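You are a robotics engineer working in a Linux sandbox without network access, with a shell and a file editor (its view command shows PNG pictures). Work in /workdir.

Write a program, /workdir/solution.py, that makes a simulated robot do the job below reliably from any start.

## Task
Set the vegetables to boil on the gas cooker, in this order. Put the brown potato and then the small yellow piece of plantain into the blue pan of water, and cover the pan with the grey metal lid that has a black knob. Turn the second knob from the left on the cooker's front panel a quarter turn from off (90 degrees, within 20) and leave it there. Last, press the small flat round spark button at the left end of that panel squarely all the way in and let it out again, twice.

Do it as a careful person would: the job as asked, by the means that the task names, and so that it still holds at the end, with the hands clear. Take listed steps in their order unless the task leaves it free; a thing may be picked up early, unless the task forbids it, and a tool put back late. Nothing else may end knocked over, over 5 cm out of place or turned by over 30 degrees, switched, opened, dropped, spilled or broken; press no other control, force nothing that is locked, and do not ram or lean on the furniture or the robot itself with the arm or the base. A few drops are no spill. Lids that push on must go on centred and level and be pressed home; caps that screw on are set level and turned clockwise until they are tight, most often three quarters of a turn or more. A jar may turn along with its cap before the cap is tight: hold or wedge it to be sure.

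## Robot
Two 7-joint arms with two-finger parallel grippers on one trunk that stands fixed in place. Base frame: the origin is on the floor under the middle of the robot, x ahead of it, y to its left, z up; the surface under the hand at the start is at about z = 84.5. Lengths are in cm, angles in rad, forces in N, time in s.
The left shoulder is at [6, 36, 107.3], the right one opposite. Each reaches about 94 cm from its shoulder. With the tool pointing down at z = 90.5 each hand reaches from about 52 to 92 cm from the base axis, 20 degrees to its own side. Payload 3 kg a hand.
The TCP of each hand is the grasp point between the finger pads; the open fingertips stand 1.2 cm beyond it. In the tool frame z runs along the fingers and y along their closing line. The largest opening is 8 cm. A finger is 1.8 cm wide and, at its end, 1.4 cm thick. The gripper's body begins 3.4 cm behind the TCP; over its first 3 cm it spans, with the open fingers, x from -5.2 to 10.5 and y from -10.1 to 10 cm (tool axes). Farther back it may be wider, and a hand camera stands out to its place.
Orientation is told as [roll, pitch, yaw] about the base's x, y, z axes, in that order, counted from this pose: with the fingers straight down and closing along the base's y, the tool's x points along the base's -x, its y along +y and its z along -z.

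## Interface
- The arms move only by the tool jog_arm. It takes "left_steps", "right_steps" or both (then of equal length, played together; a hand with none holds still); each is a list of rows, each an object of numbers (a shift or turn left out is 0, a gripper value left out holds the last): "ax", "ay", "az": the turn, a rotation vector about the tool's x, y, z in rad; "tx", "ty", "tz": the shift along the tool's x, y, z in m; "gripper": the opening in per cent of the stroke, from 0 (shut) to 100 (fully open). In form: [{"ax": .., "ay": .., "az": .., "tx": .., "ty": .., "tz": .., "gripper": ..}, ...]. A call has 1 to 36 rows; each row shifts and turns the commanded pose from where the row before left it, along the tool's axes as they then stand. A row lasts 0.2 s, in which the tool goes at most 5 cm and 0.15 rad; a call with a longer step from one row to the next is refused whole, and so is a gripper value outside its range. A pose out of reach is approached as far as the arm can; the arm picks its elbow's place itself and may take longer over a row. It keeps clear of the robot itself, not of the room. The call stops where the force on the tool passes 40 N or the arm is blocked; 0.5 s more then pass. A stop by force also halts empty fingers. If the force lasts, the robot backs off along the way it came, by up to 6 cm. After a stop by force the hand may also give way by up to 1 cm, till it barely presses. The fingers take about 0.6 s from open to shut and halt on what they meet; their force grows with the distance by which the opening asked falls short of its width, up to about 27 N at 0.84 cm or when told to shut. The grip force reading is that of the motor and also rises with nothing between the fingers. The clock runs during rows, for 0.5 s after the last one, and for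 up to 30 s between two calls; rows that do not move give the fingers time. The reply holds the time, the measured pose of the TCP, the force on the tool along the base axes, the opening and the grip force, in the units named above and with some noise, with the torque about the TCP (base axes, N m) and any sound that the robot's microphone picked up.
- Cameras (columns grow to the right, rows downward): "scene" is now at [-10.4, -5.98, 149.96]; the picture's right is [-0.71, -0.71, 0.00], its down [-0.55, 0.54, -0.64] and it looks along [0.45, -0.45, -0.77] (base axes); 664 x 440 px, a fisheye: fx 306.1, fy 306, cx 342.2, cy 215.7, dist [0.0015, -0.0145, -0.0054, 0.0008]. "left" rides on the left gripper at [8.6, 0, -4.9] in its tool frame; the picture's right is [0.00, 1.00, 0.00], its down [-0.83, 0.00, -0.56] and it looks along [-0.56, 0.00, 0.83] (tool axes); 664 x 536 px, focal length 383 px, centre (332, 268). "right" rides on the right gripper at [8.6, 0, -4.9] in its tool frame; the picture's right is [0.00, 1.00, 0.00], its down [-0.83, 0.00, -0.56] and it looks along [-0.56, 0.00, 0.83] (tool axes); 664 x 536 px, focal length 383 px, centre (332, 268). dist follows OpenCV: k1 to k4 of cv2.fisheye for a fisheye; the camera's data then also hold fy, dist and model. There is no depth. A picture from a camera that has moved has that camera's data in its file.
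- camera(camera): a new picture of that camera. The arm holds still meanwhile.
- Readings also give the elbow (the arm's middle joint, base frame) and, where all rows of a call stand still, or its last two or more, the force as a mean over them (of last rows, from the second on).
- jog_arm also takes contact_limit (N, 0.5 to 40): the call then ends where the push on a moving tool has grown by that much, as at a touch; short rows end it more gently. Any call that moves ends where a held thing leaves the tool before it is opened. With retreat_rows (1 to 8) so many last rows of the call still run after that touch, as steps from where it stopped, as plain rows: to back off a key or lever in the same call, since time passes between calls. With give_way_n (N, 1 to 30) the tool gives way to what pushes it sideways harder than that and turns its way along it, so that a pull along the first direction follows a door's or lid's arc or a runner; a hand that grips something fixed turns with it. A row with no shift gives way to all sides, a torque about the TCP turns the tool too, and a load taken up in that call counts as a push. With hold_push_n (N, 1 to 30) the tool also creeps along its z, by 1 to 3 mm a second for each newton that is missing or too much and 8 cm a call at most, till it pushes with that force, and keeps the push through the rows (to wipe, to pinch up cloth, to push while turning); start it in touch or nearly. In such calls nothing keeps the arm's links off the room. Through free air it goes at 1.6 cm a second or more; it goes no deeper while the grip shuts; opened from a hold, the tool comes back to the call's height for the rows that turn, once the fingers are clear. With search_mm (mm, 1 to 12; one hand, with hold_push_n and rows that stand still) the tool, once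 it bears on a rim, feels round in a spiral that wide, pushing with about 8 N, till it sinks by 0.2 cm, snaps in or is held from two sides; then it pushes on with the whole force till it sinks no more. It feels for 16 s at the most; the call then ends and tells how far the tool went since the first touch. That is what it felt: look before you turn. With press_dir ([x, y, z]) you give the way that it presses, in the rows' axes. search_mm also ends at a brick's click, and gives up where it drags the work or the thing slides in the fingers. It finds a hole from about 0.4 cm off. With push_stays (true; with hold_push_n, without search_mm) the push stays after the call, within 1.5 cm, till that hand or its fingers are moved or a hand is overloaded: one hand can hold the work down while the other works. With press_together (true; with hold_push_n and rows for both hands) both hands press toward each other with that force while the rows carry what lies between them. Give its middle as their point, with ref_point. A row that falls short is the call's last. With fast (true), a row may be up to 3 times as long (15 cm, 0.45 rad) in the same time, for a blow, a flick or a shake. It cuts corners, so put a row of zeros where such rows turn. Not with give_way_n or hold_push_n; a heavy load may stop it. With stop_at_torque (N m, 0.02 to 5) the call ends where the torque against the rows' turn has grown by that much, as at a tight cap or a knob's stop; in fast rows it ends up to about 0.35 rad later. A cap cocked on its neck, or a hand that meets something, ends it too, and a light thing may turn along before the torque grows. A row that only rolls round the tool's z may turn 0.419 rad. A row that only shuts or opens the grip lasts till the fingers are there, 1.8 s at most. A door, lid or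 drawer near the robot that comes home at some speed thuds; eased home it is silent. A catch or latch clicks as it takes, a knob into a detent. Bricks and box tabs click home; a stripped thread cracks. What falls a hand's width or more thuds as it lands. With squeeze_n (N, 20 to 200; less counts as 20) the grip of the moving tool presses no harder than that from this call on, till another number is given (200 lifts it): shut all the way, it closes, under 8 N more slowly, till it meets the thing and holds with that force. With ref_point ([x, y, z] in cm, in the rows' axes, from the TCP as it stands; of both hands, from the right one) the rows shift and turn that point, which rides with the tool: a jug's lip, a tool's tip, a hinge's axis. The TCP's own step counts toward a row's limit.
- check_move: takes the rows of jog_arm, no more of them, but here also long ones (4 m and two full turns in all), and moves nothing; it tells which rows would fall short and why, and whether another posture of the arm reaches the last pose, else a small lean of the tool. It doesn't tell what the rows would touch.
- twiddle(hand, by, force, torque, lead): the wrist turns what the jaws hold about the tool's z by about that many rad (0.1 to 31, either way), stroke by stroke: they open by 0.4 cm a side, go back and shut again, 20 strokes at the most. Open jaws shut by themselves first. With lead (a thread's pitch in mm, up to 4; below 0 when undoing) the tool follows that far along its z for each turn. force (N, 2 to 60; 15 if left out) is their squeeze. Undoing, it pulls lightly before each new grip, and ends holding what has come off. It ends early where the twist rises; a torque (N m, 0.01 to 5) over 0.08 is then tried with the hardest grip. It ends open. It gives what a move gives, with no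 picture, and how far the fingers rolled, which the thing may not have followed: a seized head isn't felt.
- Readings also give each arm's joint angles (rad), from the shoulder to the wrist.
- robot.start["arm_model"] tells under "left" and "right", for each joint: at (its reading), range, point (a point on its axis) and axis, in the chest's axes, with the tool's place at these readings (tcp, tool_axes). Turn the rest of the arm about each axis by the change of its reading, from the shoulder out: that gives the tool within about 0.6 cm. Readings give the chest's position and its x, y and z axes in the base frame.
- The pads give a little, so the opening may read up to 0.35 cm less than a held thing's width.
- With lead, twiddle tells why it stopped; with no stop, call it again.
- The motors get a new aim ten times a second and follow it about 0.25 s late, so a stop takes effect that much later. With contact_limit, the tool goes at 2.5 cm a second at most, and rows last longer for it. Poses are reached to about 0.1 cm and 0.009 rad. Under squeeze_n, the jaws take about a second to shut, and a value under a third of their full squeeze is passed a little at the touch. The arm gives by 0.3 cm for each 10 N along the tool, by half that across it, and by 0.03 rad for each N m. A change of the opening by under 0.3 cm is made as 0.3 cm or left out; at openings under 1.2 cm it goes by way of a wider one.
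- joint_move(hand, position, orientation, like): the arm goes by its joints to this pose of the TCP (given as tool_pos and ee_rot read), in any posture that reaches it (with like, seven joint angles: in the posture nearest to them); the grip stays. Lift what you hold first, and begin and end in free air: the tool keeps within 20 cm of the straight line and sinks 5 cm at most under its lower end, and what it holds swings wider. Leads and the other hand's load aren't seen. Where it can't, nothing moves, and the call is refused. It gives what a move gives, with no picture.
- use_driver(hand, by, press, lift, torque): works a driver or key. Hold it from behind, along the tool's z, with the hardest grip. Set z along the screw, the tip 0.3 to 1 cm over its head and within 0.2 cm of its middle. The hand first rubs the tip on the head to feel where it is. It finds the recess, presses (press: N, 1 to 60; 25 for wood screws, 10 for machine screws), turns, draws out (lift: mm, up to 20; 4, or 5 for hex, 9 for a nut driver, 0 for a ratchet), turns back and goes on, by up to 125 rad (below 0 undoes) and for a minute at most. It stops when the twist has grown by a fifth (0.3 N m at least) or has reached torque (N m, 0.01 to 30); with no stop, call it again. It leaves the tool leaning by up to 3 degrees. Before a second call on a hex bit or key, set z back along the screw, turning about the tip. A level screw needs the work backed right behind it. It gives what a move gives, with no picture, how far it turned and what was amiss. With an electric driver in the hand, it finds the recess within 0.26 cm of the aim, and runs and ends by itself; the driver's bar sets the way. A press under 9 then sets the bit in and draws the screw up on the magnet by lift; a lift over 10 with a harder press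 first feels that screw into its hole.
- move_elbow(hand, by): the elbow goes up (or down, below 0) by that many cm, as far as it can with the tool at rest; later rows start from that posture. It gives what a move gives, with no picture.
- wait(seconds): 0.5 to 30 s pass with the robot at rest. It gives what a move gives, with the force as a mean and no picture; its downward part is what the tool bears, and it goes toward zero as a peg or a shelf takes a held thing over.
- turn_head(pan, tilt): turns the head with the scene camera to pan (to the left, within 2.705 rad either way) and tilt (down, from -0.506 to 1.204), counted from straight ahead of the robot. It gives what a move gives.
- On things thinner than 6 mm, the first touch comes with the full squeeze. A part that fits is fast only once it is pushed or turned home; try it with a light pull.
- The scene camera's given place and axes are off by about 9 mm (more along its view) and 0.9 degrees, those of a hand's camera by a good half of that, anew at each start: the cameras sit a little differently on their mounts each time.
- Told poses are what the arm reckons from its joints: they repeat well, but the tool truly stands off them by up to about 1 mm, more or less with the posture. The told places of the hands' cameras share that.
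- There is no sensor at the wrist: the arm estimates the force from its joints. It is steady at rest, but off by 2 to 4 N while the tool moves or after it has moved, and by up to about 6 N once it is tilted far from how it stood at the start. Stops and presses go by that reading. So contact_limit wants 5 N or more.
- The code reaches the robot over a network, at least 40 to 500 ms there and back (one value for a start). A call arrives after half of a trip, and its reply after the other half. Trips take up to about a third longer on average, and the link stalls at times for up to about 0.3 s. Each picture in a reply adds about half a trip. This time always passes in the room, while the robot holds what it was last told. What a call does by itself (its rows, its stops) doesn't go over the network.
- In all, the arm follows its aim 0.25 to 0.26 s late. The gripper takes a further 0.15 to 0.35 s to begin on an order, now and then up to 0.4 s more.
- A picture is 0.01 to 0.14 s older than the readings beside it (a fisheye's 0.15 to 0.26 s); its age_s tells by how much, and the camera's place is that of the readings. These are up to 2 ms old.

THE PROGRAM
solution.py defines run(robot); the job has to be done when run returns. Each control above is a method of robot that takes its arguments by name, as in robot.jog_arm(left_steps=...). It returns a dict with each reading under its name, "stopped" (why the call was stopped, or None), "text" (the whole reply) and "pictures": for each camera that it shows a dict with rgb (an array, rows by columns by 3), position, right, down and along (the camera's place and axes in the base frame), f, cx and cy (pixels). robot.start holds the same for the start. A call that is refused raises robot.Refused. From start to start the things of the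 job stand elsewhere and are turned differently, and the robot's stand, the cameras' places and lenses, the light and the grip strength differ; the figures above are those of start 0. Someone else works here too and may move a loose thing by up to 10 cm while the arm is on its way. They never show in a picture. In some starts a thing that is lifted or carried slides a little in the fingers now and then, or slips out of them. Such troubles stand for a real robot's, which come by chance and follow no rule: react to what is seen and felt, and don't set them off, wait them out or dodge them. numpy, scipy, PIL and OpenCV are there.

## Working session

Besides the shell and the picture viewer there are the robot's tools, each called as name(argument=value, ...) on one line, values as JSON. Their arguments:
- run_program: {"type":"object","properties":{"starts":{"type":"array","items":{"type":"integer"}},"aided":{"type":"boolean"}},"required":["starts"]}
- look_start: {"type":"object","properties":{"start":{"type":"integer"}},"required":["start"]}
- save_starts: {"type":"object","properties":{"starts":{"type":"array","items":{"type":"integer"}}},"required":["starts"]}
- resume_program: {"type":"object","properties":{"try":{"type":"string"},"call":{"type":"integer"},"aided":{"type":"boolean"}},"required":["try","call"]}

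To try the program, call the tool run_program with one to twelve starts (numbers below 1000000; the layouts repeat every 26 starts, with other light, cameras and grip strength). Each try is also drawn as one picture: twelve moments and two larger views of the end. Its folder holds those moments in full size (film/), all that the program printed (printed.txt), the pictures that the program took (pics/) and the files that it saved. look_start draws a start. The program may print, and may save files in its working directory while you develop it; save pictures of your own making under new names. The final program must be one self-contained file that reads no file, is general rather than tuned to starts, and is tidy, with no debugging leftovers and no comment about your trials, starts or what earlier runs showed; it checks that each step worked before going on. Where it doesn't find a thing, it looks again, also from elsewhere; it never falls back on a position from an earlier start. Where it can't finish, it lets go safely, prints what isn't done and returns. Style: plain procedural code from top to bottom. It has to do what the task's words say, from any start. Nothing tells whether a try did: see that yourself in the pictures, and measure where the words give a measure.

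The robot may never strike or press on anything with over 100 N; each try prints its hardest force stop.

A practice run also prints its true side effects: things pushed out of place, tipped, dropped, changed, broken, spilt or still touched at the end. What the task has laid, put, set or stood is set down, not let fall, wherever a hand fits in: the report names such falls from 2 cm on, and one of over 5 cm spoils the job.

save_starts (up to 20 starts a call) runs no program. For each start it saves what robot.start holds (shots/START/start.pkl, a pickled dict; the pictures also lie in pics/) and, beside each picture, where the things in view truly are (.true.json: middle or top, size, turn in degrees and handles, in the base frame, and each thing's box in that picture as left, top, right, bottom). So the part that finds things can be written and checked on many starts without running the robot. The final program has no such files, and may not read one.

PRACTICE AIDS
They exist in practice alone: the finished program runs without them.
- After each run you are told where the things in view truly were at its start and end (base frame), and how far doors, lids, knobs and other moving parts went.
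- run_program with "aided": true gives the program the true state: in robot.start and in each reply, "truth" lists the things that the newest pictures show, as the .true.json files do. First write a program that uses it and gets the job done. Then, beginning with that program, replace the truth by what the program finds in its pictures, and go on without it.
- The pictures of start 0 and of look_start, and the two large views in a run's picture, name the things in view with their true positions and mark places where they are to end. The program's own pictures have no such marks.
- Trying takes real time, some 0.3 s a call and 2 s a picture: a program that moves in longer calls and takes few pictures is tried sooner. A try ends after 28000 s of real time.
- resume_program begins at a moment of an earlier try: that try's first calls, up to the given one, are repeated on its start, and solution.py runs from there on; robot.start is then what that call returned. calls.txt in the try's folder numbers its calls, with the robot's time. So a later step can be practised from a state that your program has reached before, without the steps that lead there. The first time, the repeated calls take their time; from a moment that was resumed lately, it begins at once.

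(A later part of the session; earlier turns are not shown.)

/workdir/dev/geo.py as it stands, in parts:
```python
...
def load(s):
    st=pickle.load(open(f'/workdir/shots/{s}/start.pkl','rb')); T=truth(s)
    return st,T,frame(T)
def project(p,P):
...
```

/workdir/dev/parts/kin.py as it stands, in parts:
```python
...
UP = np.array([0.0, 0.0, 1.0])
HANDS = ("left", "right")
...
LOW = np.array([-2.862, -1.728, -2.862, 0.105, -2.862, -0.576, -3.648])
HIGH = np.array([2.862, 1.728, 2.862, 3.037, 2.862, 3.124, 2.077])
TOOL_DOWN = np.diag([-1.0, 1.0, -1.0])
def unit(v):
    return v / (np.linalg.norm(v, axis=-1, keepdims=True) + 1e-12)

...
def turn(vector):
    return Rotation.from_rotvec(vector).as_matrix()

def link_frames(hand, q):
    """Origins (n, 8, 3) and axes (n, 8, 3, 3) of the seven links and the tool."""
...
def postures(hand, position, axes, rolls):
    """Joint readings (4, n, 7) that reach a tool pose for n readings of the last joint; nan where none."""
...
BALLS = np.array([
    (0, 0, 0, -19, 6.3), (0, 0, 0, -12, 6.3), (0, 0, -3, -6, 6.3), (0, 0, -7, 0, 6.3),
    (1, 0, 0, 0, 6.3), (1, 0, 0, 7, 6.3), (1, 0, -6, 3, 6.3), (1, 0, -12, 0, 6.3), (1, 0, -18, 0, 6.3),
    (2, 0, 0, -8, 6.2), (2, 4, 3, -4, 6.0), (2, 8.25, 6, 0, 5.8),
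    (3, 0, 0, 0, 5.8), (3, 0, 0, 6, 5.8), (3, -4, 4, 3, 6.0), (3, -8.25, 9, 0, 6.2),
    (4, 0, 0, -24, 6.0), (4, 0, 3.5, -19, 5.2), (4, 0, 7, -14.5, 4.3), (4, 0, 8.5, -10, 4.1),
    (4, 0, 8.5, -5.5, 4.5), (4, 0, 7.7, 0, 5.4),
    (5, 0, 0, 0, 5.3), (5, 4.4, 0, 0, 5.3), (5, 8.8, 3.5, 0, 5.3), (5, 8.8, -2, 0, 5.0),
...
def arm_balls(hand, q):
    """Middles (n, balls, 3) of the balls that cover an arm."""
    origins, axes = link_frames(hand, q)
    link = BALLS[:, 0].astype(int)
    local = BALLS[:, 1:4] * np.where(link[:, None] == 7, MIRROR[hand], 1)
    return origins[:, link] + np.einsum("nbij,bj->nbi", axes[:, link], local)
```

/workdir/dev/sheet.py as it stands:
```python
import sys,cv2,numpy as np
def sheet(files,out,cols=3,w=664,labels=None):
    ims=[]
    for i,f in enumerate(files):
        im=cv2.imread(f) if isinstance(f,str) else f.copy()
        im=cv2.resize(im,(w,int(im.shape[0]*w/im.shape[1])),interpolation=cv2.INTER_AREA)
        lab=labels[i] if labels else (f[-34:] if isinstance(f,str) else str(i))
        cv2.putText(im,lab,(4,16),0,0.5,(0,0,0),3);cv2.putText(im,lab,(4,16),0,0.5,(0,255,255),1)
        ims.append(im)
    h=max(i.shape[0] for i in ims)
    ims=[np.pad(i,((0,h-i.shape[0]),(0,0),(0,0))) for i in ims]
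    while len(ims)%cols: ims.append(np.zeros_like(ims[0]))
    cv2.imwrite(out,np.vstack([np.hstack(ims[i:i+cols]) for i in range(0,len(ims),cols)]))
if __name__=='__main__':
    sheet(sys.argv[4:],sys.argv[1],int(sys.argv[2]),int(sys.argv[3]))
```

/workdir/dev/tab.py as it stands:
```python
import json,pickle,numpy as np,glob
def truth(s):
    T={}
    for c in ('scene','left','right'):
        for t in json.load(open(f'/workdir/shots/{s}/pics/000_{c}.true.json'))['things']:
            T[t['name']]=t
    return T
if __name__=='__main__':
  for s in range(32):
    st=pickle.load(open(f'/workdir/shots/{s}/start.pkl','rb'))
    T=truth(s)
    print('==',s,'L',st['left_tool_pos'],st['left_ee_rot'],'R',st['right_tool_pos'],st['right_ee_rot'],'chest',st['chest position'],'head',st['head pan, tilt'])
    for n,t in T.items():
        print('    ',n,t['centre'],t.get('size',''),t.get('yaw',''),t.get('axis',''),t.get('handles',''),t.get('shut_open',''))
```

View /workdir/view/a.png

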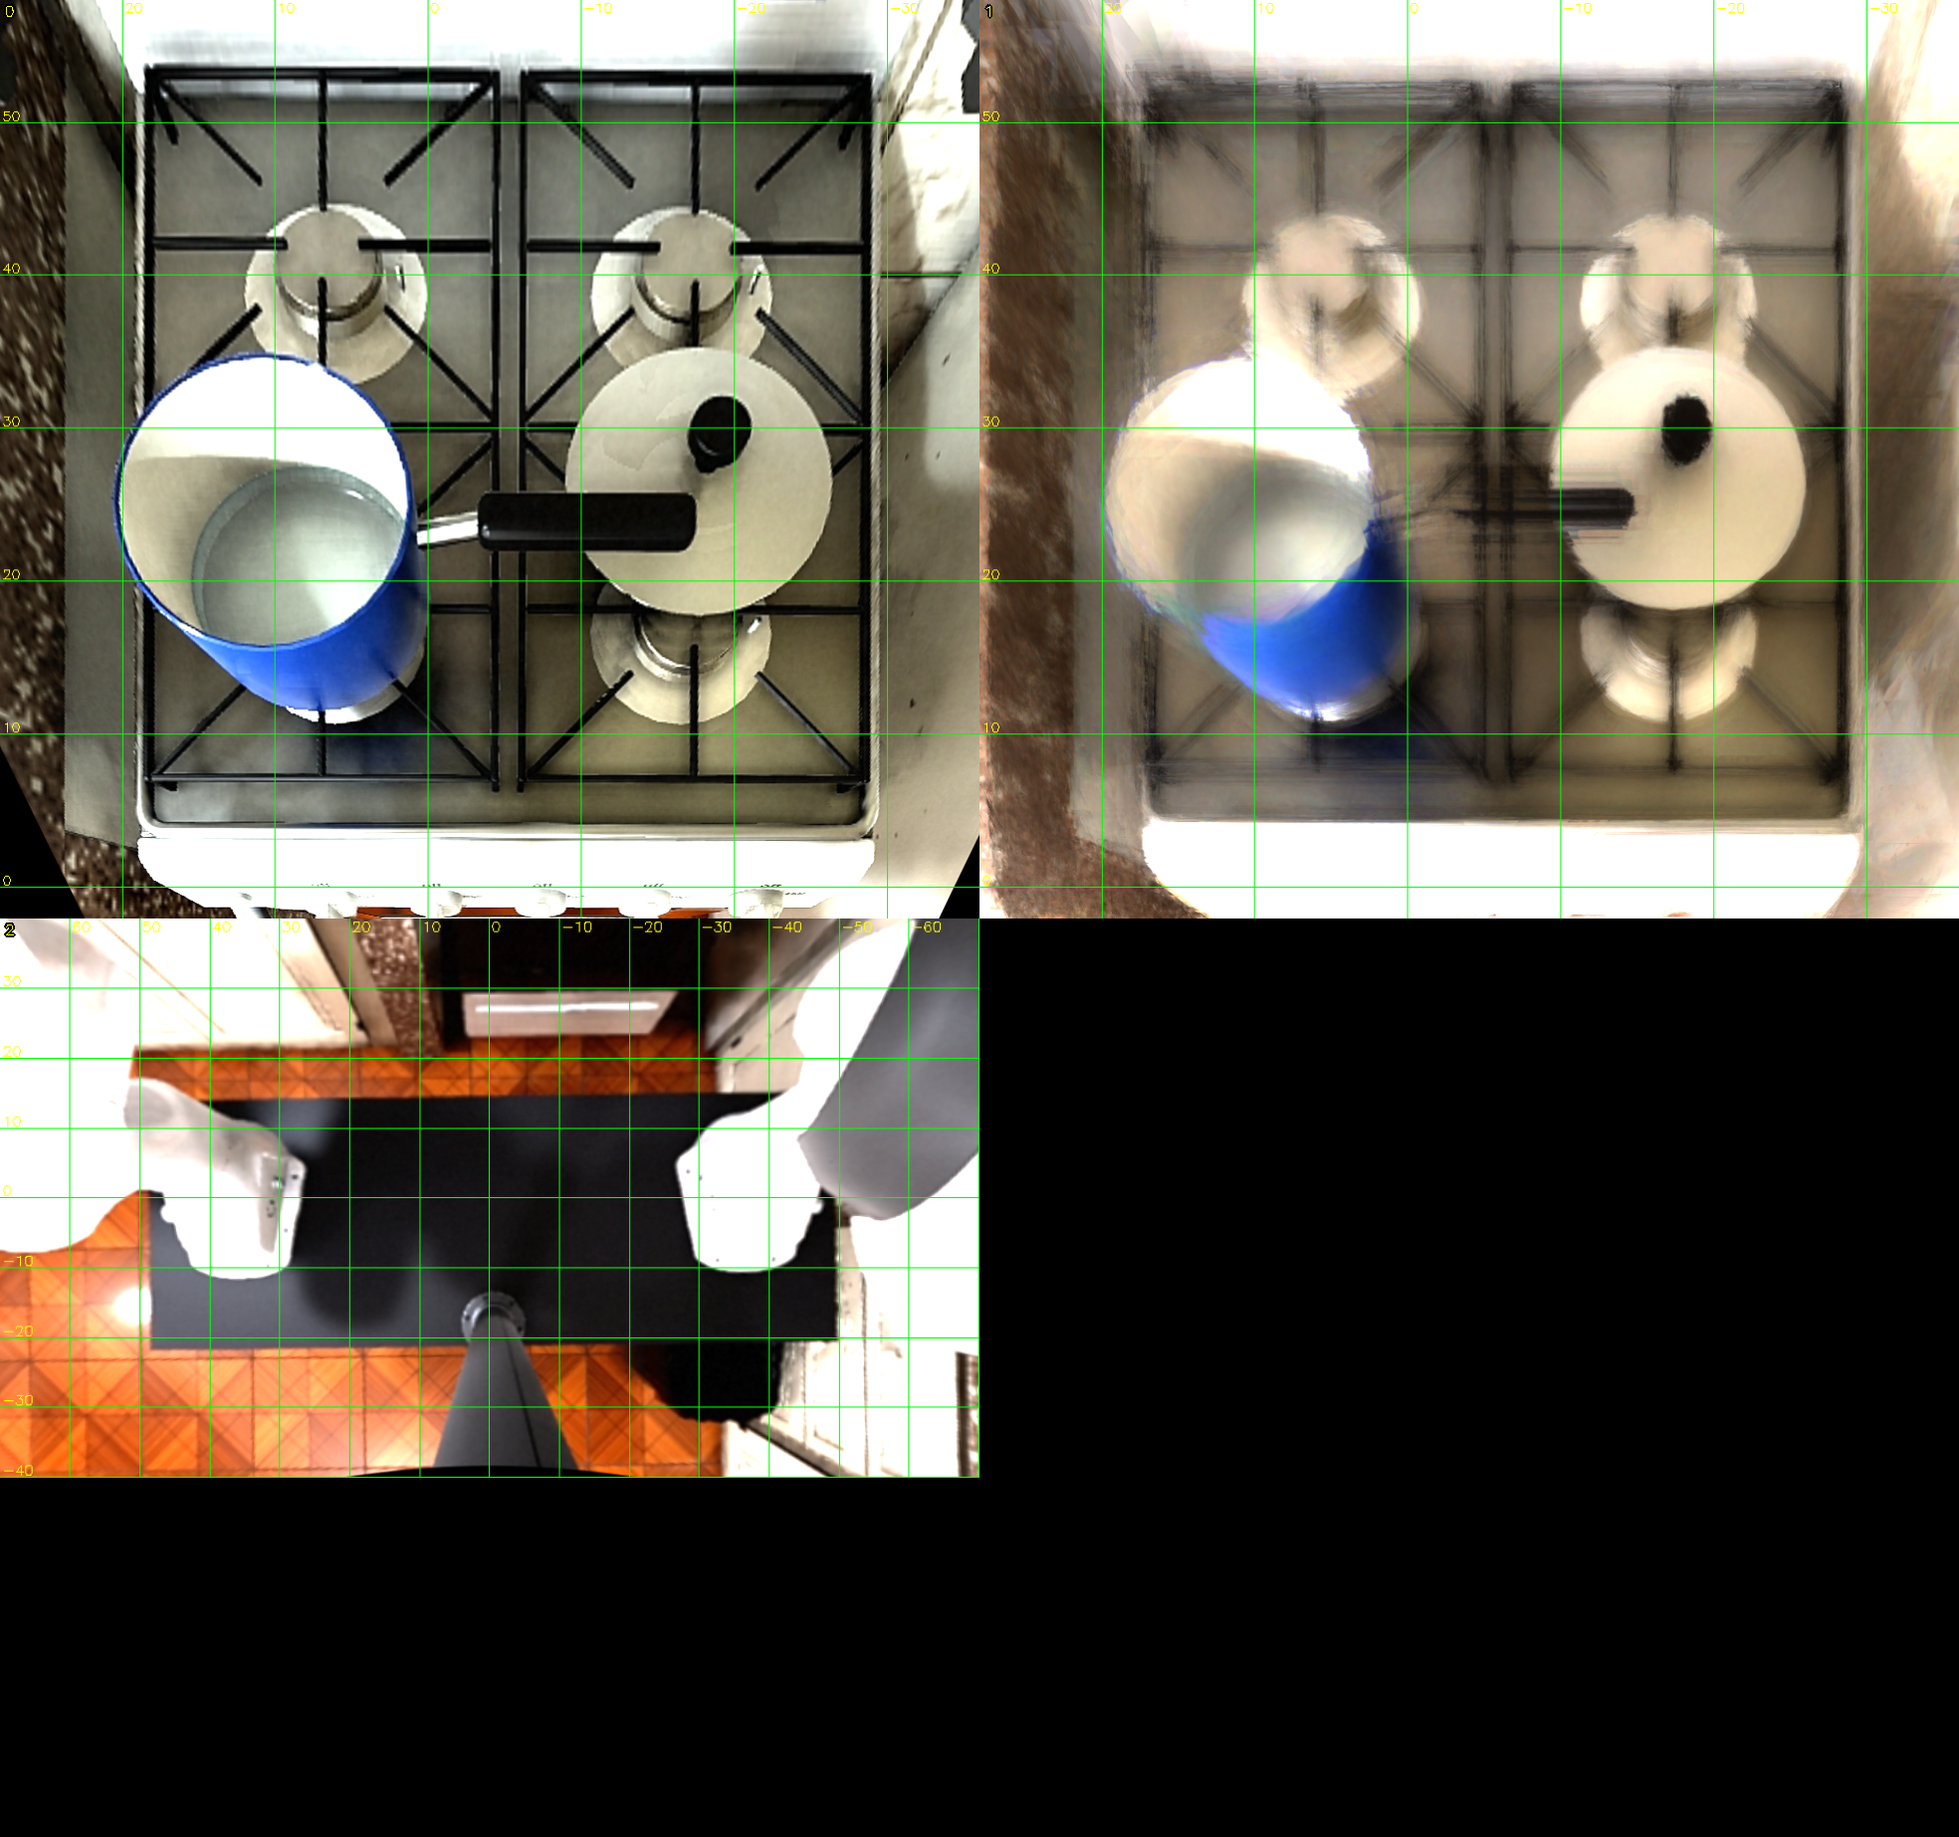

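```bash
cd /workdir/dev; sed -i 's/(2, 8.25, 6, 0, 5.8)/(2, 8.25, 7, 0, 5.8)/; s/(3, 0, 0, 6, 5.8)/(3, 0, 0, 7, 5.8)/; s/(4, 0, 7.7, 0, 5.4)/(4, 0, 8.2, 0, 5.4)/' parts/kin.py
cat > parts/plan0.py <<'E'
from scipy.sparse.csgraph import dijkstra
from scipy.spatial.distance import cdist
RADII = BALLS[:, 4]
LINK = BALLS[:, 0].astype(int)
OTHER = {"left": "right", "right": "left"}
FURNITURE = np.array([
    (-2, 70, 26.5, 250, 0, 88.5), (0, 70, -29.5, 19, 0, 87.6), (-2.5, 0, -27, 11, 77, 82.5), (-5.5, 0, -28, 18, 68, 74),
    (53, 70, -29.5, 19, 0, 102), (60, 90, -250, 250, 0, 250), (-250, 0, -250, -40, 0, 88.5), (0, 70, -250, -46, 0, 88.5),
    (-250, 70, -250, -58, 0, 122), (46, 60, 35, 48, 0, 97), (42, 70, 58, 250, 0, 122), (-2, 70, 115, 250, 0, 115),
    (22, 70, -250, 250, 136, 250), (-250, 70, -250, -42, 150, 250),
    (4, 30, 0, 24, 136, 250), (14, 30, -12, 0, 136, 250), (-12, 30, 35, 42, 136, 250), (0, 30, 24, 36, 136, 250), (-12, 30, 74, 82, 136, 250),
    (0, 30, 64, 76, 136, 250), (-14, 30, 105, 250, 136, 250), (10, 28, -1, 14, 0, 96.3), (16.5, 20.5, -16, 0, 0, 97), (17, 35, -26, -9, 0, 92.3)], float)
TRUNK = np.array([(-21, 15, -49, 49, 0, 74), (-10, 13, 27, 45, 74, 80), (-10, 13, -45, -27, 74, 80), (-9, 12, 30, 42, 74, 88), (-9, 12, -42, -30, 74, 88),
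                  (-21, -13, -4, 4, 74, 150), (-24, -2, -14, 14, 142, 170)], float)
def box_distance(points, boxes):
    d = np.maximum(boxes[:, 0::2] - points[..., None, :], points[..., None, :] - boxes[:, 1::2])
    return (np.sqrt((np.maximum(d, 0) ** 2).sum(-1)) + np.minimum(d.max(-1), 0)).min(-1)
SELF = np.array([(i, j) for i in range(len(BALLS)) for j in range(len(BALLS))
                 if (LINK[i] <= 1 and LINK[j] >= 5) or (LINK[i] in (2,3) and LINK[j] == 7) or (LINK[i] == 4 and BALLS[i, 3] < -12 and LINK[j] == 7)])
def clearance(w, hand, q, parts=False):
    q = np.atleast_2d(q)
    B = arm_balls(hand, q)
    o, A = link_frames(hand, q)
    F = o[:, 7, None] + np.einsum('nij,bj->nbi', A[:, 7], np.array([(0, 4.8, -0.3), (0, -4.8, -0.3), (0, 0, -0.3)]))
    P = np.concatenate([B, F], 1)[:, 4:]; r = np.r_[RADII, 1.5, 1.5, 1.5][4:]
    room = (box_distance((P - w['o']) @ w['R'], FURNITURE) - r).min(1)
    trunk = (box_distance(P[:, 5:], TRUNK) - r[5:]).min(1)
    O = arm_balls(OTHER[hand], w['q'][OTHER[hand]])[0]
    other = (cdist(P.reshape(-1, 3), O).reshape(len(q), len(r), -1) - r[:, None] - RADII).min((1, 2))
    own = (np.linalg.norm(B[:, SELF[:, 0]] - B[:, SELF[:, 1]], axis=-1) - RADII[SELF[:, 0]] - RADII[SELF[:, 1]]).min(1)
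    return np.stack([room, trunk, other, own], 1) if parts else np.minimum.reduce([room, trunk, other, own])
def all_postures(hand, p, R, n=90, margin=0.1):
    Q = postures(hand, p, R, np.linspace(LOW[6], HIGH[6], n)).reshape(-1, 7)
    return Q[((Q > LOW + margin) & (Q < HIGH - margin)).all(1)]
def best_posture(w, hand, p, R, need=1.0):
    Q = all_postures(hand, p, R)
    if not len(Q): return None
    c = clearance(w, hand, Q)
    cost = np.linalg.norm(Q - w['q'][hand], axis=1) - 0.5 * np.minimum(c, 5) - 4 * np.minimum(np.minimum(Q - LOW, HIGH - Q).min(1), 0.4) + 100 * (c < need)
    return Q[cost.argmin()] if c[cost.argmin()] >= need else None
def route(w, hand, goal):
    start = w['q'][hand]; rng = np.random.default_rng(0)
    ends = clearance(w, hand, [start, goal])
    def ok(a, b):
        Q = np.linspace(a, b, int(np.abs(a - b).sum() / 0.05) + 2)
        need = np.minimum(2.5, np.minimum(ends[0] - 0.3 + 3 * np.linalg.norm(Q - start, axis=1), ends[1] - 0.3 + 3 * np.linalg.norm(Q - goal, axis=1)))
        return all((clearance(w, hand, Q[s]) > need[s]).all() for s in (slice(2, None, 5), slice(None)) if len(Q[s]))
    if ok(start, goal): return [goal]
    for n, spread in ((150, 0.3), (300, 0.6), (500, 1.0)):
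        t = np.clip(rng.uniform(-0.2, 1.2, (n, 1)), 0, 1)
        N = np.clip(start + t * (goal - start) + rng.normal(size=(n, 7)) * spread * rng.uniform(0.1, 1, (n, 1)), LOW + 0.15, HIGH - 0.15)
        N[:, 3] = np.maximum(N[:, 3], 0.6)
        N = np.vstack([start, goal, N[clearance(w, hand, N) > 3]])
        D = cdist(N, N) + 0.2; good = set(); D[0, 1] = 0
        for _ in range(250):
            d, prev = dijkstra(D, indices=0, return_predecessors=True)
            if not np.isfinite(d[1]): break
            path = [1]
            while path[-1]: path.append(prev[path[-1]])
            for a, b in zip(path[1:], path):
                if (a, b) in good: continue
                if ok(N[a], N[b]): good.add((a, b))
                else: D[a, b] = D[b, a] = 0; break
            else: return list(N[path[-2::-1]])
    return None
def note(w, r):
    if 'left_tool_pos' in r:
        w['r'] = r; w['q'] = {h: np.array(r[h + '_joint angles']) for h in HANDS}
    return r
def pose(w, hand):
    return np.array(w['r'][hand + '_tool_pos']), Rotation.from_euler('xyz', w['r'][hand + '_ee_rot']).as_matrix() @ TOOL_DOWN
def jmove(w, hand, q):
    o, A = link_frames(hand, q)
    r = note(w, w['robot'].joint_move(hand=hand, position=o[0, 7].tolist(), orientation=Rotation.from_matrix(A[0, 7] @ TOOL_DOWN).as_euler('xyz').tolist(), like=list(map(float, q))))
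    print('jm', hand, 't', r['time'], 'err', np.round(w['q'][hand] - q, 2), r['stopped'])
def travel(w, hand, p, R):
    q = best_posture(w, hand, p, R)
    path = None if q is None else route(w, hand, q)
    if path is None: print('NO WAY', hand, p, q); return False
    for b in path:
        a = w['q'][hand]
        for s in np.linspace(a, b, int(np.abs(a - b).max() / 0.8) + 2)[1:]:
            try: jmove(w, hand, s)
            except w['robot'].Refused as e: print('REFUSED', e); return False
    return True
def rows_to(p0, R0, p1, R1, step=4.0, ang=0.14):
    rv = Rotation.from_matrix(R0.T @ R1).as_rotvec()
    n = int(max(np.linalg.norm(p1 - p0) / step, np.linalg.norm(rv) / ang)) + 1
    rows = []
    for i in range(n):
        t = (R0 @ turn(rv * i / n)).T @ (p1 - p0) / n / 100
        rows.append(dict(zip(('tx', 'ty', 'tz', 'ax', 'ay', 'az'), map(float, np.r_[t, rv / n]))))
    return rows
def line(w, hand, p, R=None, step=4.0, **kw):
    p0, R0 = pose(w, hand); R = R0 if R is None else R
    q0 = w['q'][hand]
    r = note(w, w['robot'].jog_arm(**{hand + '_steps': rows_to(p0, R0, np.array(p, float), R, step)}, **kw))
    print('line', hand, 't', r['time'], 'err', np.round(pose(w, hand)[0] - p, 2), 'F', r[hand + '_contact_force'], r['stopped'])
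    w.setdefault('log', []).append((hand, q0, w['q'][hand], p0, R0, p, R, step))
    return r
CAM = np.array([8.6, 0, -4.9]); ALONG = unit(np.array([-0.5629, 0, 0.8265]))
def look_pose(eye, target, up=UP):
    """Tool pose that puts the camera at eye looking at target; the picture's down is nearest to `up`."""
    a = unit(target - eye); d = unit(up - a * (a @ up)); r = np.cross(d, a)
    R = np.stack([r, d, a], 1) @ np.array([[0, 1, 0], np.cross(ALONG, [0, 1, 0]), ALONG])
    return eye - R @ CAM, R
def start_world(robot):
    w = {'robot': robot}; note(w, robot.start)
    k = [t for t in robot.start['truth'] if t['name'] == 'front left ring knob'][0]
    yaw = np.round(np.arctan2(k['axis'][1], k['axis'][0]) / np.radians(5)) * np.radians(5)
    w['o'] = np.array([*k['centre'][:2], 0]); w['R'] = turn(UP * yaw); w['T'] = {t['name']: t for t in robot.start['truth']}
    return w
E
cat > parts/exp1.py <<'E'
import pickle
def run(robot):
    w = start_world(robot); C = lambda *p: w['o'] + w['R'] @ np.array(p, float); D = lambda *p: w['R'] @ np.array(p, float)
    shots = []
    def snap(h, tag):
        r = robot.camera(camera=h); p = r['pictures'][h]
        shots.append(dict(tag=tag, hand=h, pic=p, truth=r.get('truth'), r={k: v for k, v in w['r'].items() if k not in ('pictures', 'truth')}))
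    for h in HANDS: snap(h, 'start')
    note(w, robot.jog_arm(left_steps=[{'tz': 0.04}] * 4, right_steps=[{'tz': 0.03}] * 3))
    def view(h, eye, target, up, tag):
        if travel(w, h, *look_pose(eye, target, up)):
            note(w, robot.wait(seconds=0.5)); snap(h, tag)
    pot = np.array(w['T']['potato']['centre'])
    for az, el in ((180, 88), (180, 60), (180, 35), (120, 45), (120, 25), (240, 45), (240, 25), (90, 55), (270, 55), (0, 70), (45, 62), (315, 62), (200, 15)):
        d = D(np.cos(np.radians(az)) * np.cos(np.radians(el)), np.sin(np.radians(az)) * np.cos(np.radians(el)), np.sin(np.radians(el)))
        view('left', pot + 21 * d, pot, D(1, 0, 0) if el > 50 else UP, 'potato')
    travel(w, 'left', C(-25, 55, 100), TOOL_DOWN)
    for eye, tgt in (((-14, 0, 95), (0, 0, 80)), ((-18, 0, 88), (0, 0, 80)), ((-14, 15, 93), (0, 15, 80)), ((-14, -12, 90), (0, 3, 78)), ((-4, 6, 103), (-2, 6, 79))):
        view('right', C(*eye), C(*tgt), D(1, 0, 1), 'panel')
    for eye, tgt in (((-15, 6, 95), (0, 6, 80)), ((-22, 0, 88), (0, 0, 80)), ((-20, -18, 88), (0, 3, 78)), ((-20, 24, 86), (0, 5, 78))):
        view('right', C(*eye), C(*tgt), -UP, 'panel')
    for eye, tgt in (((12, 6, 116), (18, 6, 92)), ((18, -17, 113), (26, -17, 90)), ((2, -17, 103), (26, -12, 90)), ((-3, 0, 103), (20, 0, 92))):
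        view('right', C(*eye), C(*tgt), D(1, 0, 1), 'hob')
    travel(w, 'right', C(-18, -5, 108), TOOL_DOWN)
    p, R = pose(w, 'right')
    for d in ((0, 12, 0), (12, 0, -4), (0, -15, 0), (0, 0, 4)):
        p = p + D(*d); line(w, 'right', p)
    line(w, 'right', p, turn(UP * 1.2) @ R); line(w, 'right', p, R)
    note(w, robot.move_elbow(hand='right', by=-8))
    for d in ((0, 0, 1), (0, 12, 0), (-12, 0, 0), (0, -12, 0)):
        p = p + D(*d); line(w, 'right', p)
    travel(w, 'right', C(-22, 8, 108), TOOL_DOWN)
    p, R = pose(w, 'right')
    for a in (0, 1.57, -1.57):
        if travel(w, 'right', p, turn(UP * a) @ TOOL_DOWN):
            if a == 0: travel(w, 'left', *look_pose(p + D(0, 27, 1), p + 4 * UP, UP))
            snap('left', 'hand')
    pickle.dump(dict(shots=shots, log=w.get('log')), open('data.pkl', 'wb'))
E
cat parts/kin.py parts/plan0.py parts/exp1.py > ../solution.py
```

```text
(no output)
```

run_program(starts=[6], aided=true)

```text
start 6: the program crashed; ended at 1 s after 3 calls; force stops 0; side effects: none; picture: runs/005_start6/film.png
truly, at the start (base frame, cm): potato middle [60.1, 30.1, 91.2], turned -32.0 degrees; milk pan middle [72.0, -14.4, 91.9], turned -90.0 degrees; fried plantain piece middle [63.7, 20.8, 89.9], turned 45.0 degrees; pot lid middle [79.5, -31.0, 89.9], turned -90.0 degrees; front left ring knob middle [53.5, -13.7, 79.8], turned to 0.0 degrees (shut 0.0, open 150.0); spark button middle [54.3, 1.6, 79.6], slid to -0.0 (shut 0.0, open 0.3); burner cap middle [72.0, -31.0, 86.3], turned -90.0 degrees
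truly, at the end (base frame, cm): potato middle [60.1, 30.1, 91.2], turned -32.0 degrees; milk pan middle [72.0, -14.4, 91.9], turned -90.0 degrees; fried plantain piece middle [63.7, 20.8, 89.9], turned 45.0 degrees; pot lid middle [79.5, -31.0, 89.9], turned -90.0 degrees; front left ring knob middle [53.5, -13.7, 79.8], turned to 0.0 degrees (shut 0.0, open 150.0); spark button middle [54.3, 1.6, 79.6], slid to -0.0 (shut 0.0, open 0.3); burner cap middle [72.0, -31.0, 86.3], turned -90.0 degrees
truly, parts that move: front left ring knob turns from 0 (shut) to 150 (open) degrees: 0 at the start, 0 to 0 on the way, 0 at the end; spark button slides from 0 (shut) to 3 (open) mm: -0 at the start, -0 to -0 on the way, -0 at the end
Traceback (most recent call last):
  File "solution.py", line 212, in run
    note(w, robot.jog_arm(left_steps=[{'tz': 0.04}] * 4, right_steps=[{'tz': 0.03}] * 3))
            ~~~~~~~~~~~~~^^^^^^^^^^^^^^^^^^^^^^^^^^^^^^^^^^^^^^^^^^^^^^^^^^^^^^^^^^^^^^^
Refused: give rows for one hand, or as many for the one as for the other
```

```bash
cd /workdir/dev; sed -i "s/right_steps=\[{'tz': 0.03}\] \* 3/right_steps=[{'tz': 0.03}] * 4/" parts/exp1.py; cat parts/kin.py parts/plan0.py parts/exp1.py > ../solution.py
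```

```text
(no output)
```

run_program(starts=[6], aided=true)

```text
start 6: the program ran to its end; ended at 155 s after 108 calls; force stops 1, the hardest at 55 N; side effects: none; picture: runs/006_start6/film.png
truly, at the start (base frame, cm): potato middle [60.1, 30.1, 91.2], turned -32.0 degrees; milk pan middle [72.0, -14.4, 91.9], turned -90.0 degrees; fried plantain piece middle [63.7, 20.8, 89.9], turned 45.0 degrees; pot lid middle [79.5, -31.0, 89.9], turned -90.0 degrees; front left ring knob middle [53.5, -13.7, 79.8], turned to 0.0 degrees (shut 0.0, open 150.0); spark button middle [54.3, 1.6, 79.6], slid to -0.0 (shut 0.0, open 0.3); burner cap middle [72.0, -31.0, 86.3], turned -90.0 degrees
truly, at the end (base frame, cm): milk pan middle [72.0, -14.4, 91.9], turned -90.0 degrees; fried plantain piece middle [63.7, 20.8, 89.9], turned 45.0 degrees; pot lid middle [79.5, -31.0, 89.9], turned -90.0 degrees; front left ring knob middle [53.5, -13.7, 79.8], turned to 0.0 degrees (shut 0.0, open 150.0); spark button middle [54.3, 1.6, 79.6], slid to -0.0 (shut 0.0, open 0.3); back left ring knob middle [53.5, -5.7, 79.8], turned to 0.0 degrees (shut 0.0, open 150.0); front right ring knob middle [53.5, -21.7, 79.8], turned to 0.0 degrees (shut 0.0, open 150.0); back right ring knob middle [53.5, -29.7, 79.8], turned to 0.0 degrees (shut 0.0, open 150.0)
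truly, parts that move: front left ring knob turns from 0 (shut) to 150 (open) degrees: 0 at the start, 0 to 0 on the way, 0 at the end; spark button slides from 0 (shut) to 3 (open) mm: -0 at the start, -0 to -0 on the way, -0 at the end; back right ring knob turns from 0 (shut) to 150 (open) degrees: 0 at the start, 0 to 0 on the way, 0 at the end; front right ring knob turns from 0 (shut) to 150 (open) degrees: 0 at the start, 0 to 0 on the way, 0 at the end; oven knob turns from 0 (shut) to 190 (open) degrees: 0 at the start, 0 to 0 on the way, 0 at the end; back left ring knob turns from 0 (shut) to 150 (open) degrees: 0 at the start, 0 to 0 on the way, 0 at the end; oven door turns from 0 (shut) to 88 (open) degrees: -0 at the start, -0 to -0 on the way, -0 at the end
ght t 92.3 err [ 0.02 -0.01 -0.02  0.    0.01 -0.01 -0.01] None
jm right t 94.0 err [-0.01  0.01  0.01  0.   -0.01  0.01 -0.  ] None
jm right t 95.8 err [ 0.03 -0.01 -0.03 -0.    0.   -0.01  0.  ] None
NO WAY right [ 38.36917157 -13.7         80.87367683] None
NO WAY right [ 38.31882667 -26.640232    80.98946098] None
NO WAY right [38.81252877  5.25309766 79.34599257] None
NO WAY right [ 71.87628424  -7.7        108.42946506] None
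NO WAY right [ 78.52922145 -30.7        106.03149616] None
jm right t 99.4 err [-0.02  0.01  0.02  0.   -0.01  0.01 -0.  ] None
jm right t 101.2 err [ 0.02 -0.05 -0.04  0.    0.03 -0.05 -0.01] None
jm right t 104.0 err [ 0.01 -0.04 -0.01  0.    0.05 -0.03 -0.02] None
jm right t 107.6 err [-0.   -0.04 -0.01  0.01  0.05 -0.03 -0.03] None
jm right t 111.4 err [ 0.01  0.01 -0.01 -0.   -0.01  0.01  0.01] None
jm right t 113.0 err [ 0.03  0.02 -0.02 -0.   -0.03  0.02  0.02] None
line right t 114.5 err [-0.04  0.03 -0.01] F [-1.1, -1.9, -1.5] None
line right t 115.9 err [ 0.04  0.06 -0.06] F [-1.7, -0.8, -0.3] None
line right t 117.4 err [-0.04 -0.04 -0.03] F [-1.4, -0.7, 0.1] None
line right t 118.4 err [0.02 0.04 0.07] F [-1.3, -0.9, -1.0] None
line right t 120.9 err [ 0.04  0.04 -0.06] F [-1.7, -0.6, 0.3] None
line right t 123.3 err [-0.03 -0.02 -0.01] F [-0.5, -0.1, 0.4] None
line right t 125.5 err [-0.06 -0.03 -0.02] F [-0.6, 0.1, -0.6] None
line right t 127.7 err [ 0.   -0.08  0.12] F [-2.2, -0.2, -0.2] None
line right t 129.9 err [-0.02  0.05 -0.03] F [-1.0, -0.6, -0.7] None
line right t 131.3 err [ 0.03  0.06 -0.02] F [-0.4, 0.4, -0.1] None
jm right t 133.0 err [ 0.01  0.01 -0.01 -0.   -0.01  0.01  0.01] None
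jm right t 133.9 err [ 0.01  0.01 -0.01 -0.   -0.01  0.01  0.01] None
jm left t 135.7 err [ 0.01 -0.02 -0.01  0.   -0.01  0.02  0.  ] None
jm left t 137.6 err [-0.05  0.04  0.04  0.01  0.05 -0.04 -0.04] None
jm left t 139.3 err [-0.03  0.02  0.03 -0.    0.04 -0.   -0.03] None
jm left t 141.1 err [-0.    0.    0.   -0.    0.01  0.   -0.01] None
jm left t 142.9 err [ 0.   -0.   -0.   -0.   -0.01 -0.    0.  ] None
jm right t 144.9 err [-0.01 -0.01  0.    0.    0.01 -0.01 -0.01] None
jm right t 146.7 err [-0.02 -0.03 -0.    0.    0.01 -0.02 -0.01] None
jm right t 148.8 err [-0.01 -0.02  0.    0.    0.01 -0.01 -0.01] None
jm right t 150.7 err [-0.01 -0.01 -0.   -0.    0.01 -0.01 -0.01] None
jm right t 152.6 err [-0.   -0.   -0.   -0.    0.   -0.01 -0.  ] None
jm right t 154.5 err [-0.    0.   -0.   -0.    0.   -0.   -0.01] None
```

```bash
cd /workdir; head -52 runs/006_start6/printed.txt | cut -c1-220; cd dev; cat > t3.py <<'E'
from geo import *
from sheet import sheet
d=pickle.load(open('/workdir/runs/006_start6/data.pkl','rb'))
S=d['shots']; print([s['tag'] for s in S])
sheet([np.ascontiguousarray(s['pic']['rgb'][...,::-1]) for s in S[2:]],'/workdir/view/a.png',5,400)
E
python3 t3.py
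```

```text
jm left t 6.8 err [-0.01  0.    0.01 -0.    0.    0.   -0.  ] None
jm left t 8.2 err [-0.14 -0.01  0.15  0.   -0.01 -0.    0.01] None
jm left t 9.7 err [-0.05 -0.02  0.06  0.   -0.02 -0.01  0.01] None
jm left t 11.2 err [-0.04 -0.04  0.07  0.01 -0.04 -0.03  0.03] None
jm left t 13.1 err [-0.01 -0.06  0.07  0.01 -0.06 -0.04  0.03] None
jm left t 16.6 err [ 0.02 -0.06  0.02  0.01 -0.04 -0.05  0.02] None
jm left t 19.6 err [ 0.02 -0.04  0.    0.   -0.02 -0.05  0.  ] None
jm left t 22.6 err [ 0.02 -0.06  0.01  0.   -0.03 -0.05  0.01] None
jm left t 24.2 err [ 0.02 -0.06  0.01  0.   -0.04 -0.05  0.01] None
jm left t 27.3 err [-0.   -0.06  0.02  0.01 -0.05 -0.04  0.03] None
jm left t 28.9 err [-0.06 -0.03  0.07  0.   -0.04 -0.02  0.03] None
jm left t 30.3 err [-0.02  0.01  0.02 -0.    0.02  0.   -0.02] None
jm left t 33.5 err [-0.06 -0.02  0.06  0.   -0.02 -0.01  0.01] None
jm left t 35.2 err [-0.01 -0.04  0.02  0.01 -0.04 -0.02  0.03] None
jm left t 36.8 err [ 0.01 -0.03  0.    0.   -0.03 -0.02  0.02] None
jm left t 38.3 err [ 0.   -0.02  0.    0.   -0.02 -0.01  0.02] None
jm left t 40.9 err [-0.    0.01 -0.   -0.    0.01  0.01 -0.  ] None
jm left t 47.3 err [-0.    0.02  0.    0.    0.02  0.01 -0.02] None
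jm left t 49.1 err [-0.18 -0.01  0.18  0.   -0.   -0.01  0.  ] None
jm left t 50.8 err [ 0.01  0.01 -0.    0.    0.    0.   -0.01] None
jm left t 52.7 err [-0.02 -0.03  0.03  0.   -0.02 -0.    0.03] None
jm left t 54.7 err [-0.01 -0.02  0.03  0.   -0.02  0.    0.02] None
NO WAY left [ 64.44977991  23.15454789 101.11913358] [ 0.84352412  0.98741387 -0.93765415  1.07719277  0.21996002  2.04218496
  0.14722472]
NO WAY left [ 68.32898697  30.1        101.09105024] None
NO WAY left [ 68.22290033  33.6116201  100.54002761] None
NO WAY left [ 68.22290033  26.5883799  100.54002761] None
jm left t 61.6 err [-0.    0.02 -0.01 -0.    0.03 -0.02 -0.02] None
jm left t 62.9 err [ 0.12  0.06 -0.14 -0.34  0.43  0.09 -0.43] stopped (left hand): the force on the tool passed its limit at 55 N (the readings are from after the stop); the commanded pose is now the measured one
jm left t 65.1 err [-0.02  0.08  0.02 -0.    0.03 -0.07  0.02] None
NO WAY left [ 28.5  41.3 100. ] None
jm right t 68.4 err [ 0.13 -0.01 -0.12  0.    0.01 -0.   -0.  ] None
jm right t 71.5 err [ 0.01  0.   -0.01  0.    0.   -0.   -0.01] None
jm right t 73.3 err [ 0.02  0.02  0.03  0.04  0.27  0.   -0.23] None
jm right t 76.2 err [ 0.01 -0.01 -0.    0.    0.04 -0.   -0.04] None
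jm right t 77.6 err [ 0.07 -0.03 -0.07 -0.    0.06  0.01 -0.04] None
jm right t 81.0 err [ 0.02  0.01 -0.02 -0.   -0.04  0.    0.03] None
jm right t 82.7 err [ 0.   -0.01  0.    0.    0.02 -0.   -0.02] None
jm right t 85.8 err [-0.   -0.01  0.    0.    0.01 -0.01 -0.  ] None
jm right t 87.5 err [ 0.01 -0.03 -0.01 -0.    0.04 -0.   -0.03] None
jm right t 89.2 err [ 0.03 -0.03 -0.05 -0.    0.04 -0.01 -0.03] None
jm right t 92.3 err [ 0.02 -0.01 -0.02  0.    0.01 -0.01 -0.01] None
jm right t 94.0 err [-0.01  0.01  0.01  0.   -0.01  0.01 -0.  ] None
jm right t 95.8 err [ 0.03 -0.01 -0.03 -0.    0.   -0.01  0.  ] None
NO WAY right [ 38.36917157 -13.7         80.87367683] None
NO WAY right [ 38.31882667 -26.640232    80.98946098] None
NO WAY right [38.81252877  5.25309766 79.34599257] None
NO WAY right [ 71.87628424  -7.7        108.42946506] None
NO WAY right [ 78.52922145 -30.7        106.03149616] None
jm right t 99.4 err [-0.02  0.01  0.02  0.   -0.01  0.01 -0.  ] None
jm right t 101.2 err [ 0.02 -0.05 -0.04  0.    0.03 -0.05 -0.01] None
jm right t 104.0 err [ 0.01 -0.04 -0.01  0.    0.05 -0.03 -0.02] None
['start', 'start', 'potato', 'potato', 'potato', 'potato', 'potato', 'potato', 'potato', 'potato', 'potato', 'panel', 'panel', 'panel', 'panel', 'panel', 'panel', 'hob', 'hob', 'hand', 'hand', 'hand']
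```

View /workdir/view/a.png

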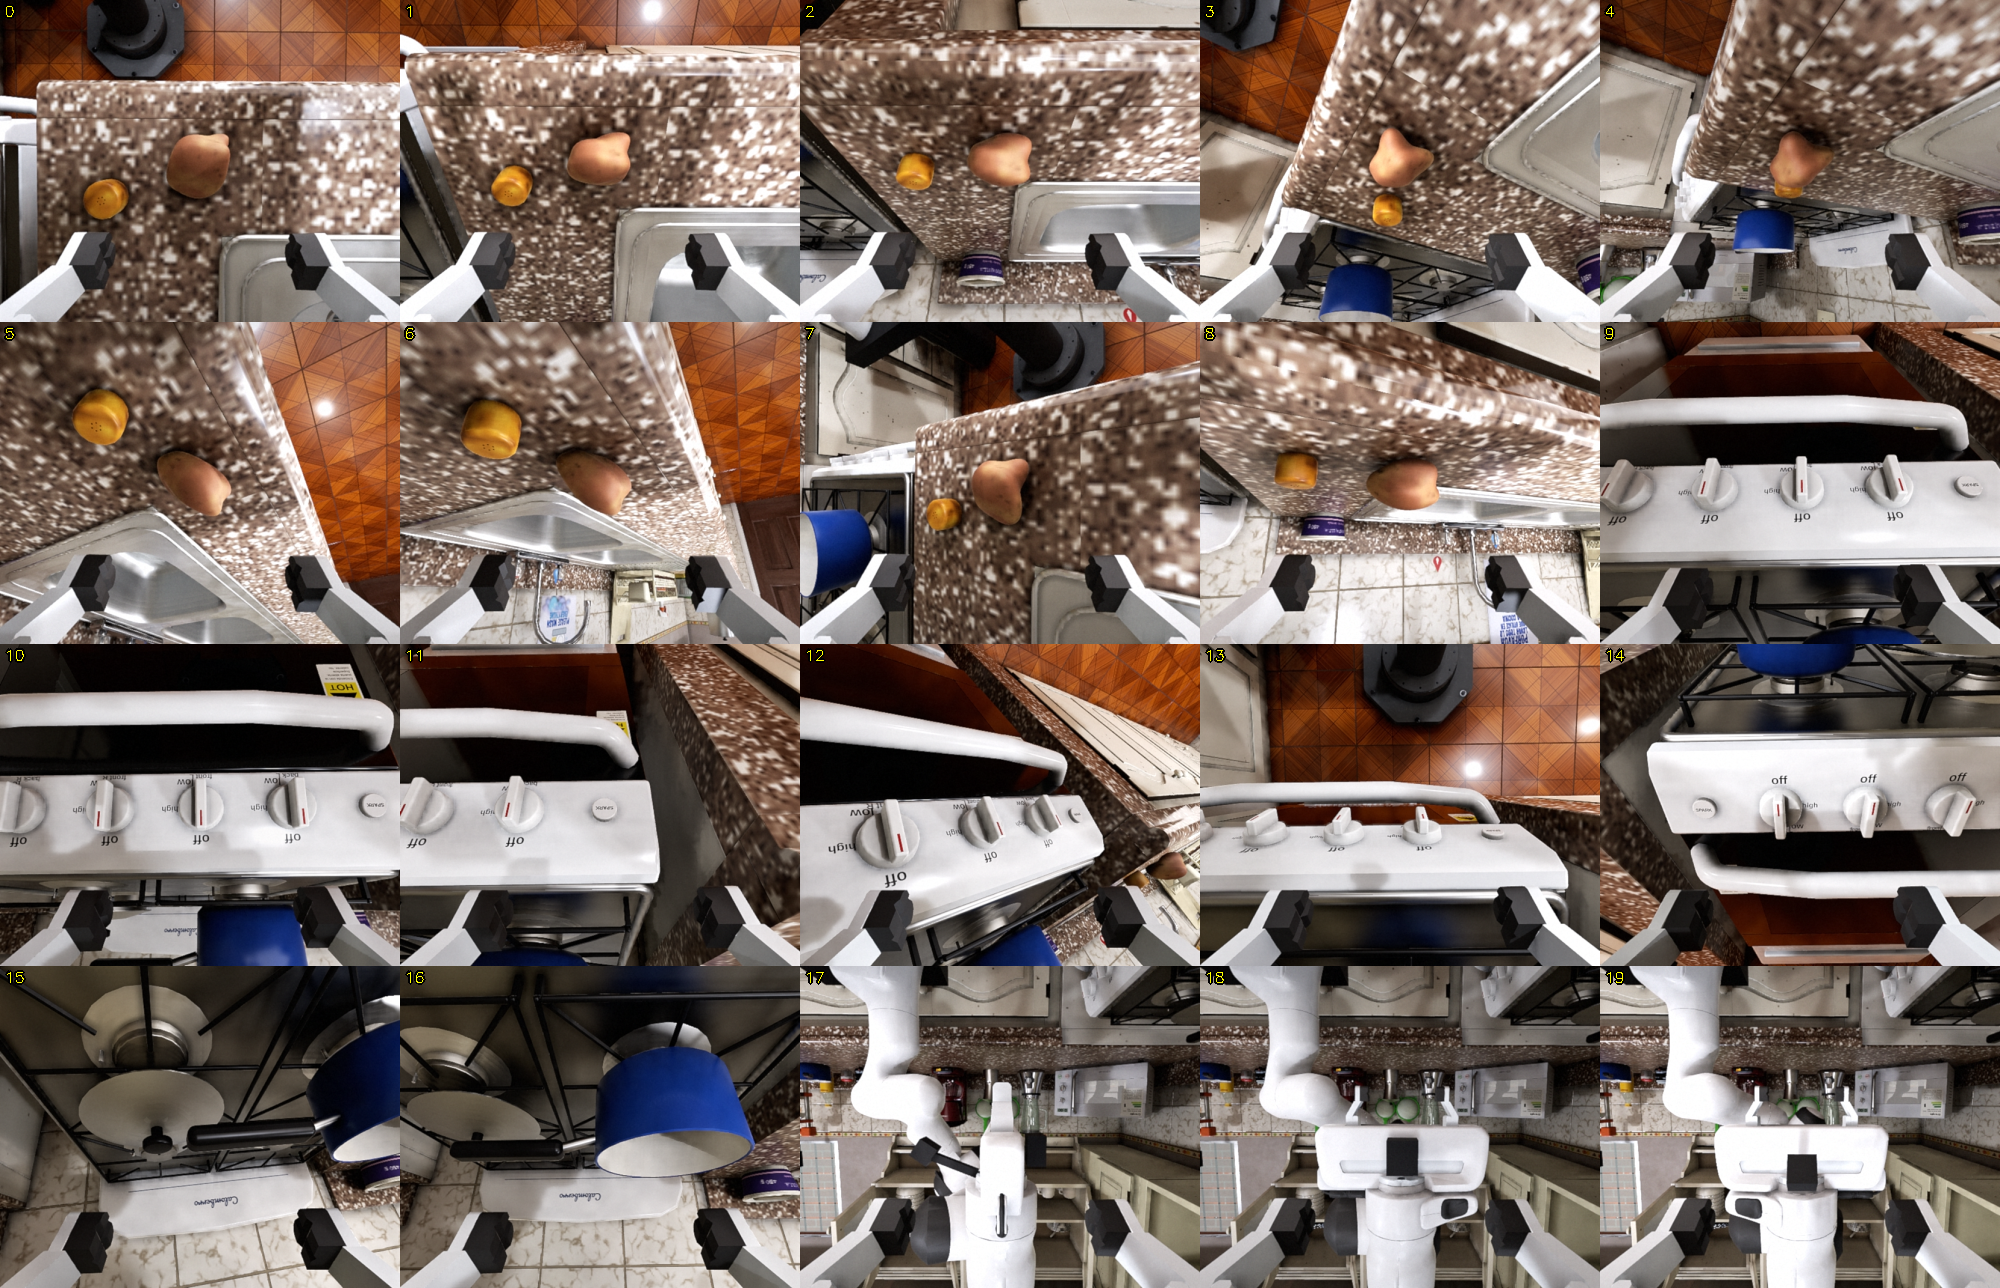

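```bash
cd /workdir/dev; cat > t3.py <<'E'
from geo import *
from sheet import sheet
exec(open('parts/kin.py').read())
d=pickle.load(open('/workdir/runs/006_start6/data.pkl','rb'))
S=d['shots'][2:]
def plane(p,o,ex,ey,xr,yr,res,step=1):
    Y,X=np.meshgrid(np.arange(yr[1],yr[0],-res),np.arange(xr[0],xr[1],res),indexing='ij')
    uv=project(p,o+X[...,None]*ex+Y[...,None]*ey).astype(np.float32)
    im=cv2.remap(np.ascontiguousarray(p['rgb'][...,::-1]),uv[...,0],uv[...,1],cv2.INTER_CUBIC)
    ov=im.copy()
    for x in np.arange(np.ceil(xr[0]),xr[1],step):
        c=int((x-xr[0])/res); cv2.line(ov,(c,0),(c,im.shape[0]),(0,255,0),1); cv2.putText(im,'%g'%x,(c+1,im.shape[0]-4),0,0.4,(0,0,255),1)
    for y in np.arange(np.ceil(yr[0]),yr[1],step):
        r=int((yr[1]-y)/res); cv2.line(ov,(0,r),(im.shape[1],r),(0,255,0),1); cv2.putText(im,'%g'%y,(1,r-1),0,0.4,(0,0,255),1)
    return cv2.addWeighted(im,0.75,ov,0.25,0)
if __name__=='__main__':
    ims=[]
    for i in (17,18):
        r=S[i]['r']; p=np.array(r['right_tool_pos']); R=Rotation.from_euler('xyz',r['right_ee_rot']).as_matrix()@TOOL_DOWN
        print(R.T@(S[i]['pic']['position']-p))
        ims.append(plane(S[i]['pic'],p,R[:,0] if i==17 else R[:,1],R[:,2],(-12,12),(-14,3),0.025))
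    o=np.array([53.5,-13.7,79.8]); ax=unit(np.array([0.976,0,-0.22])); up=np.cross(ax,[0,1,0])
    ims.append(plane(S[10]['pic'],o+1.0*ax,np.array([0,-1,0]),up,(-20,4),(-9,8),0.025))
    ims.append(plane(S[14]['pic'],o+1.0*ax,np.array([0,-1,0]),up,(-20,4),(-9,8),0.025))
    sheet(ims,'/workdir/view/a.png',2,960)
E
python3 t3.py
```

```text
[ 0.03211994 27.03       -1.05993788]
[-27.00216784   0.10554677  -1.04589277]
```

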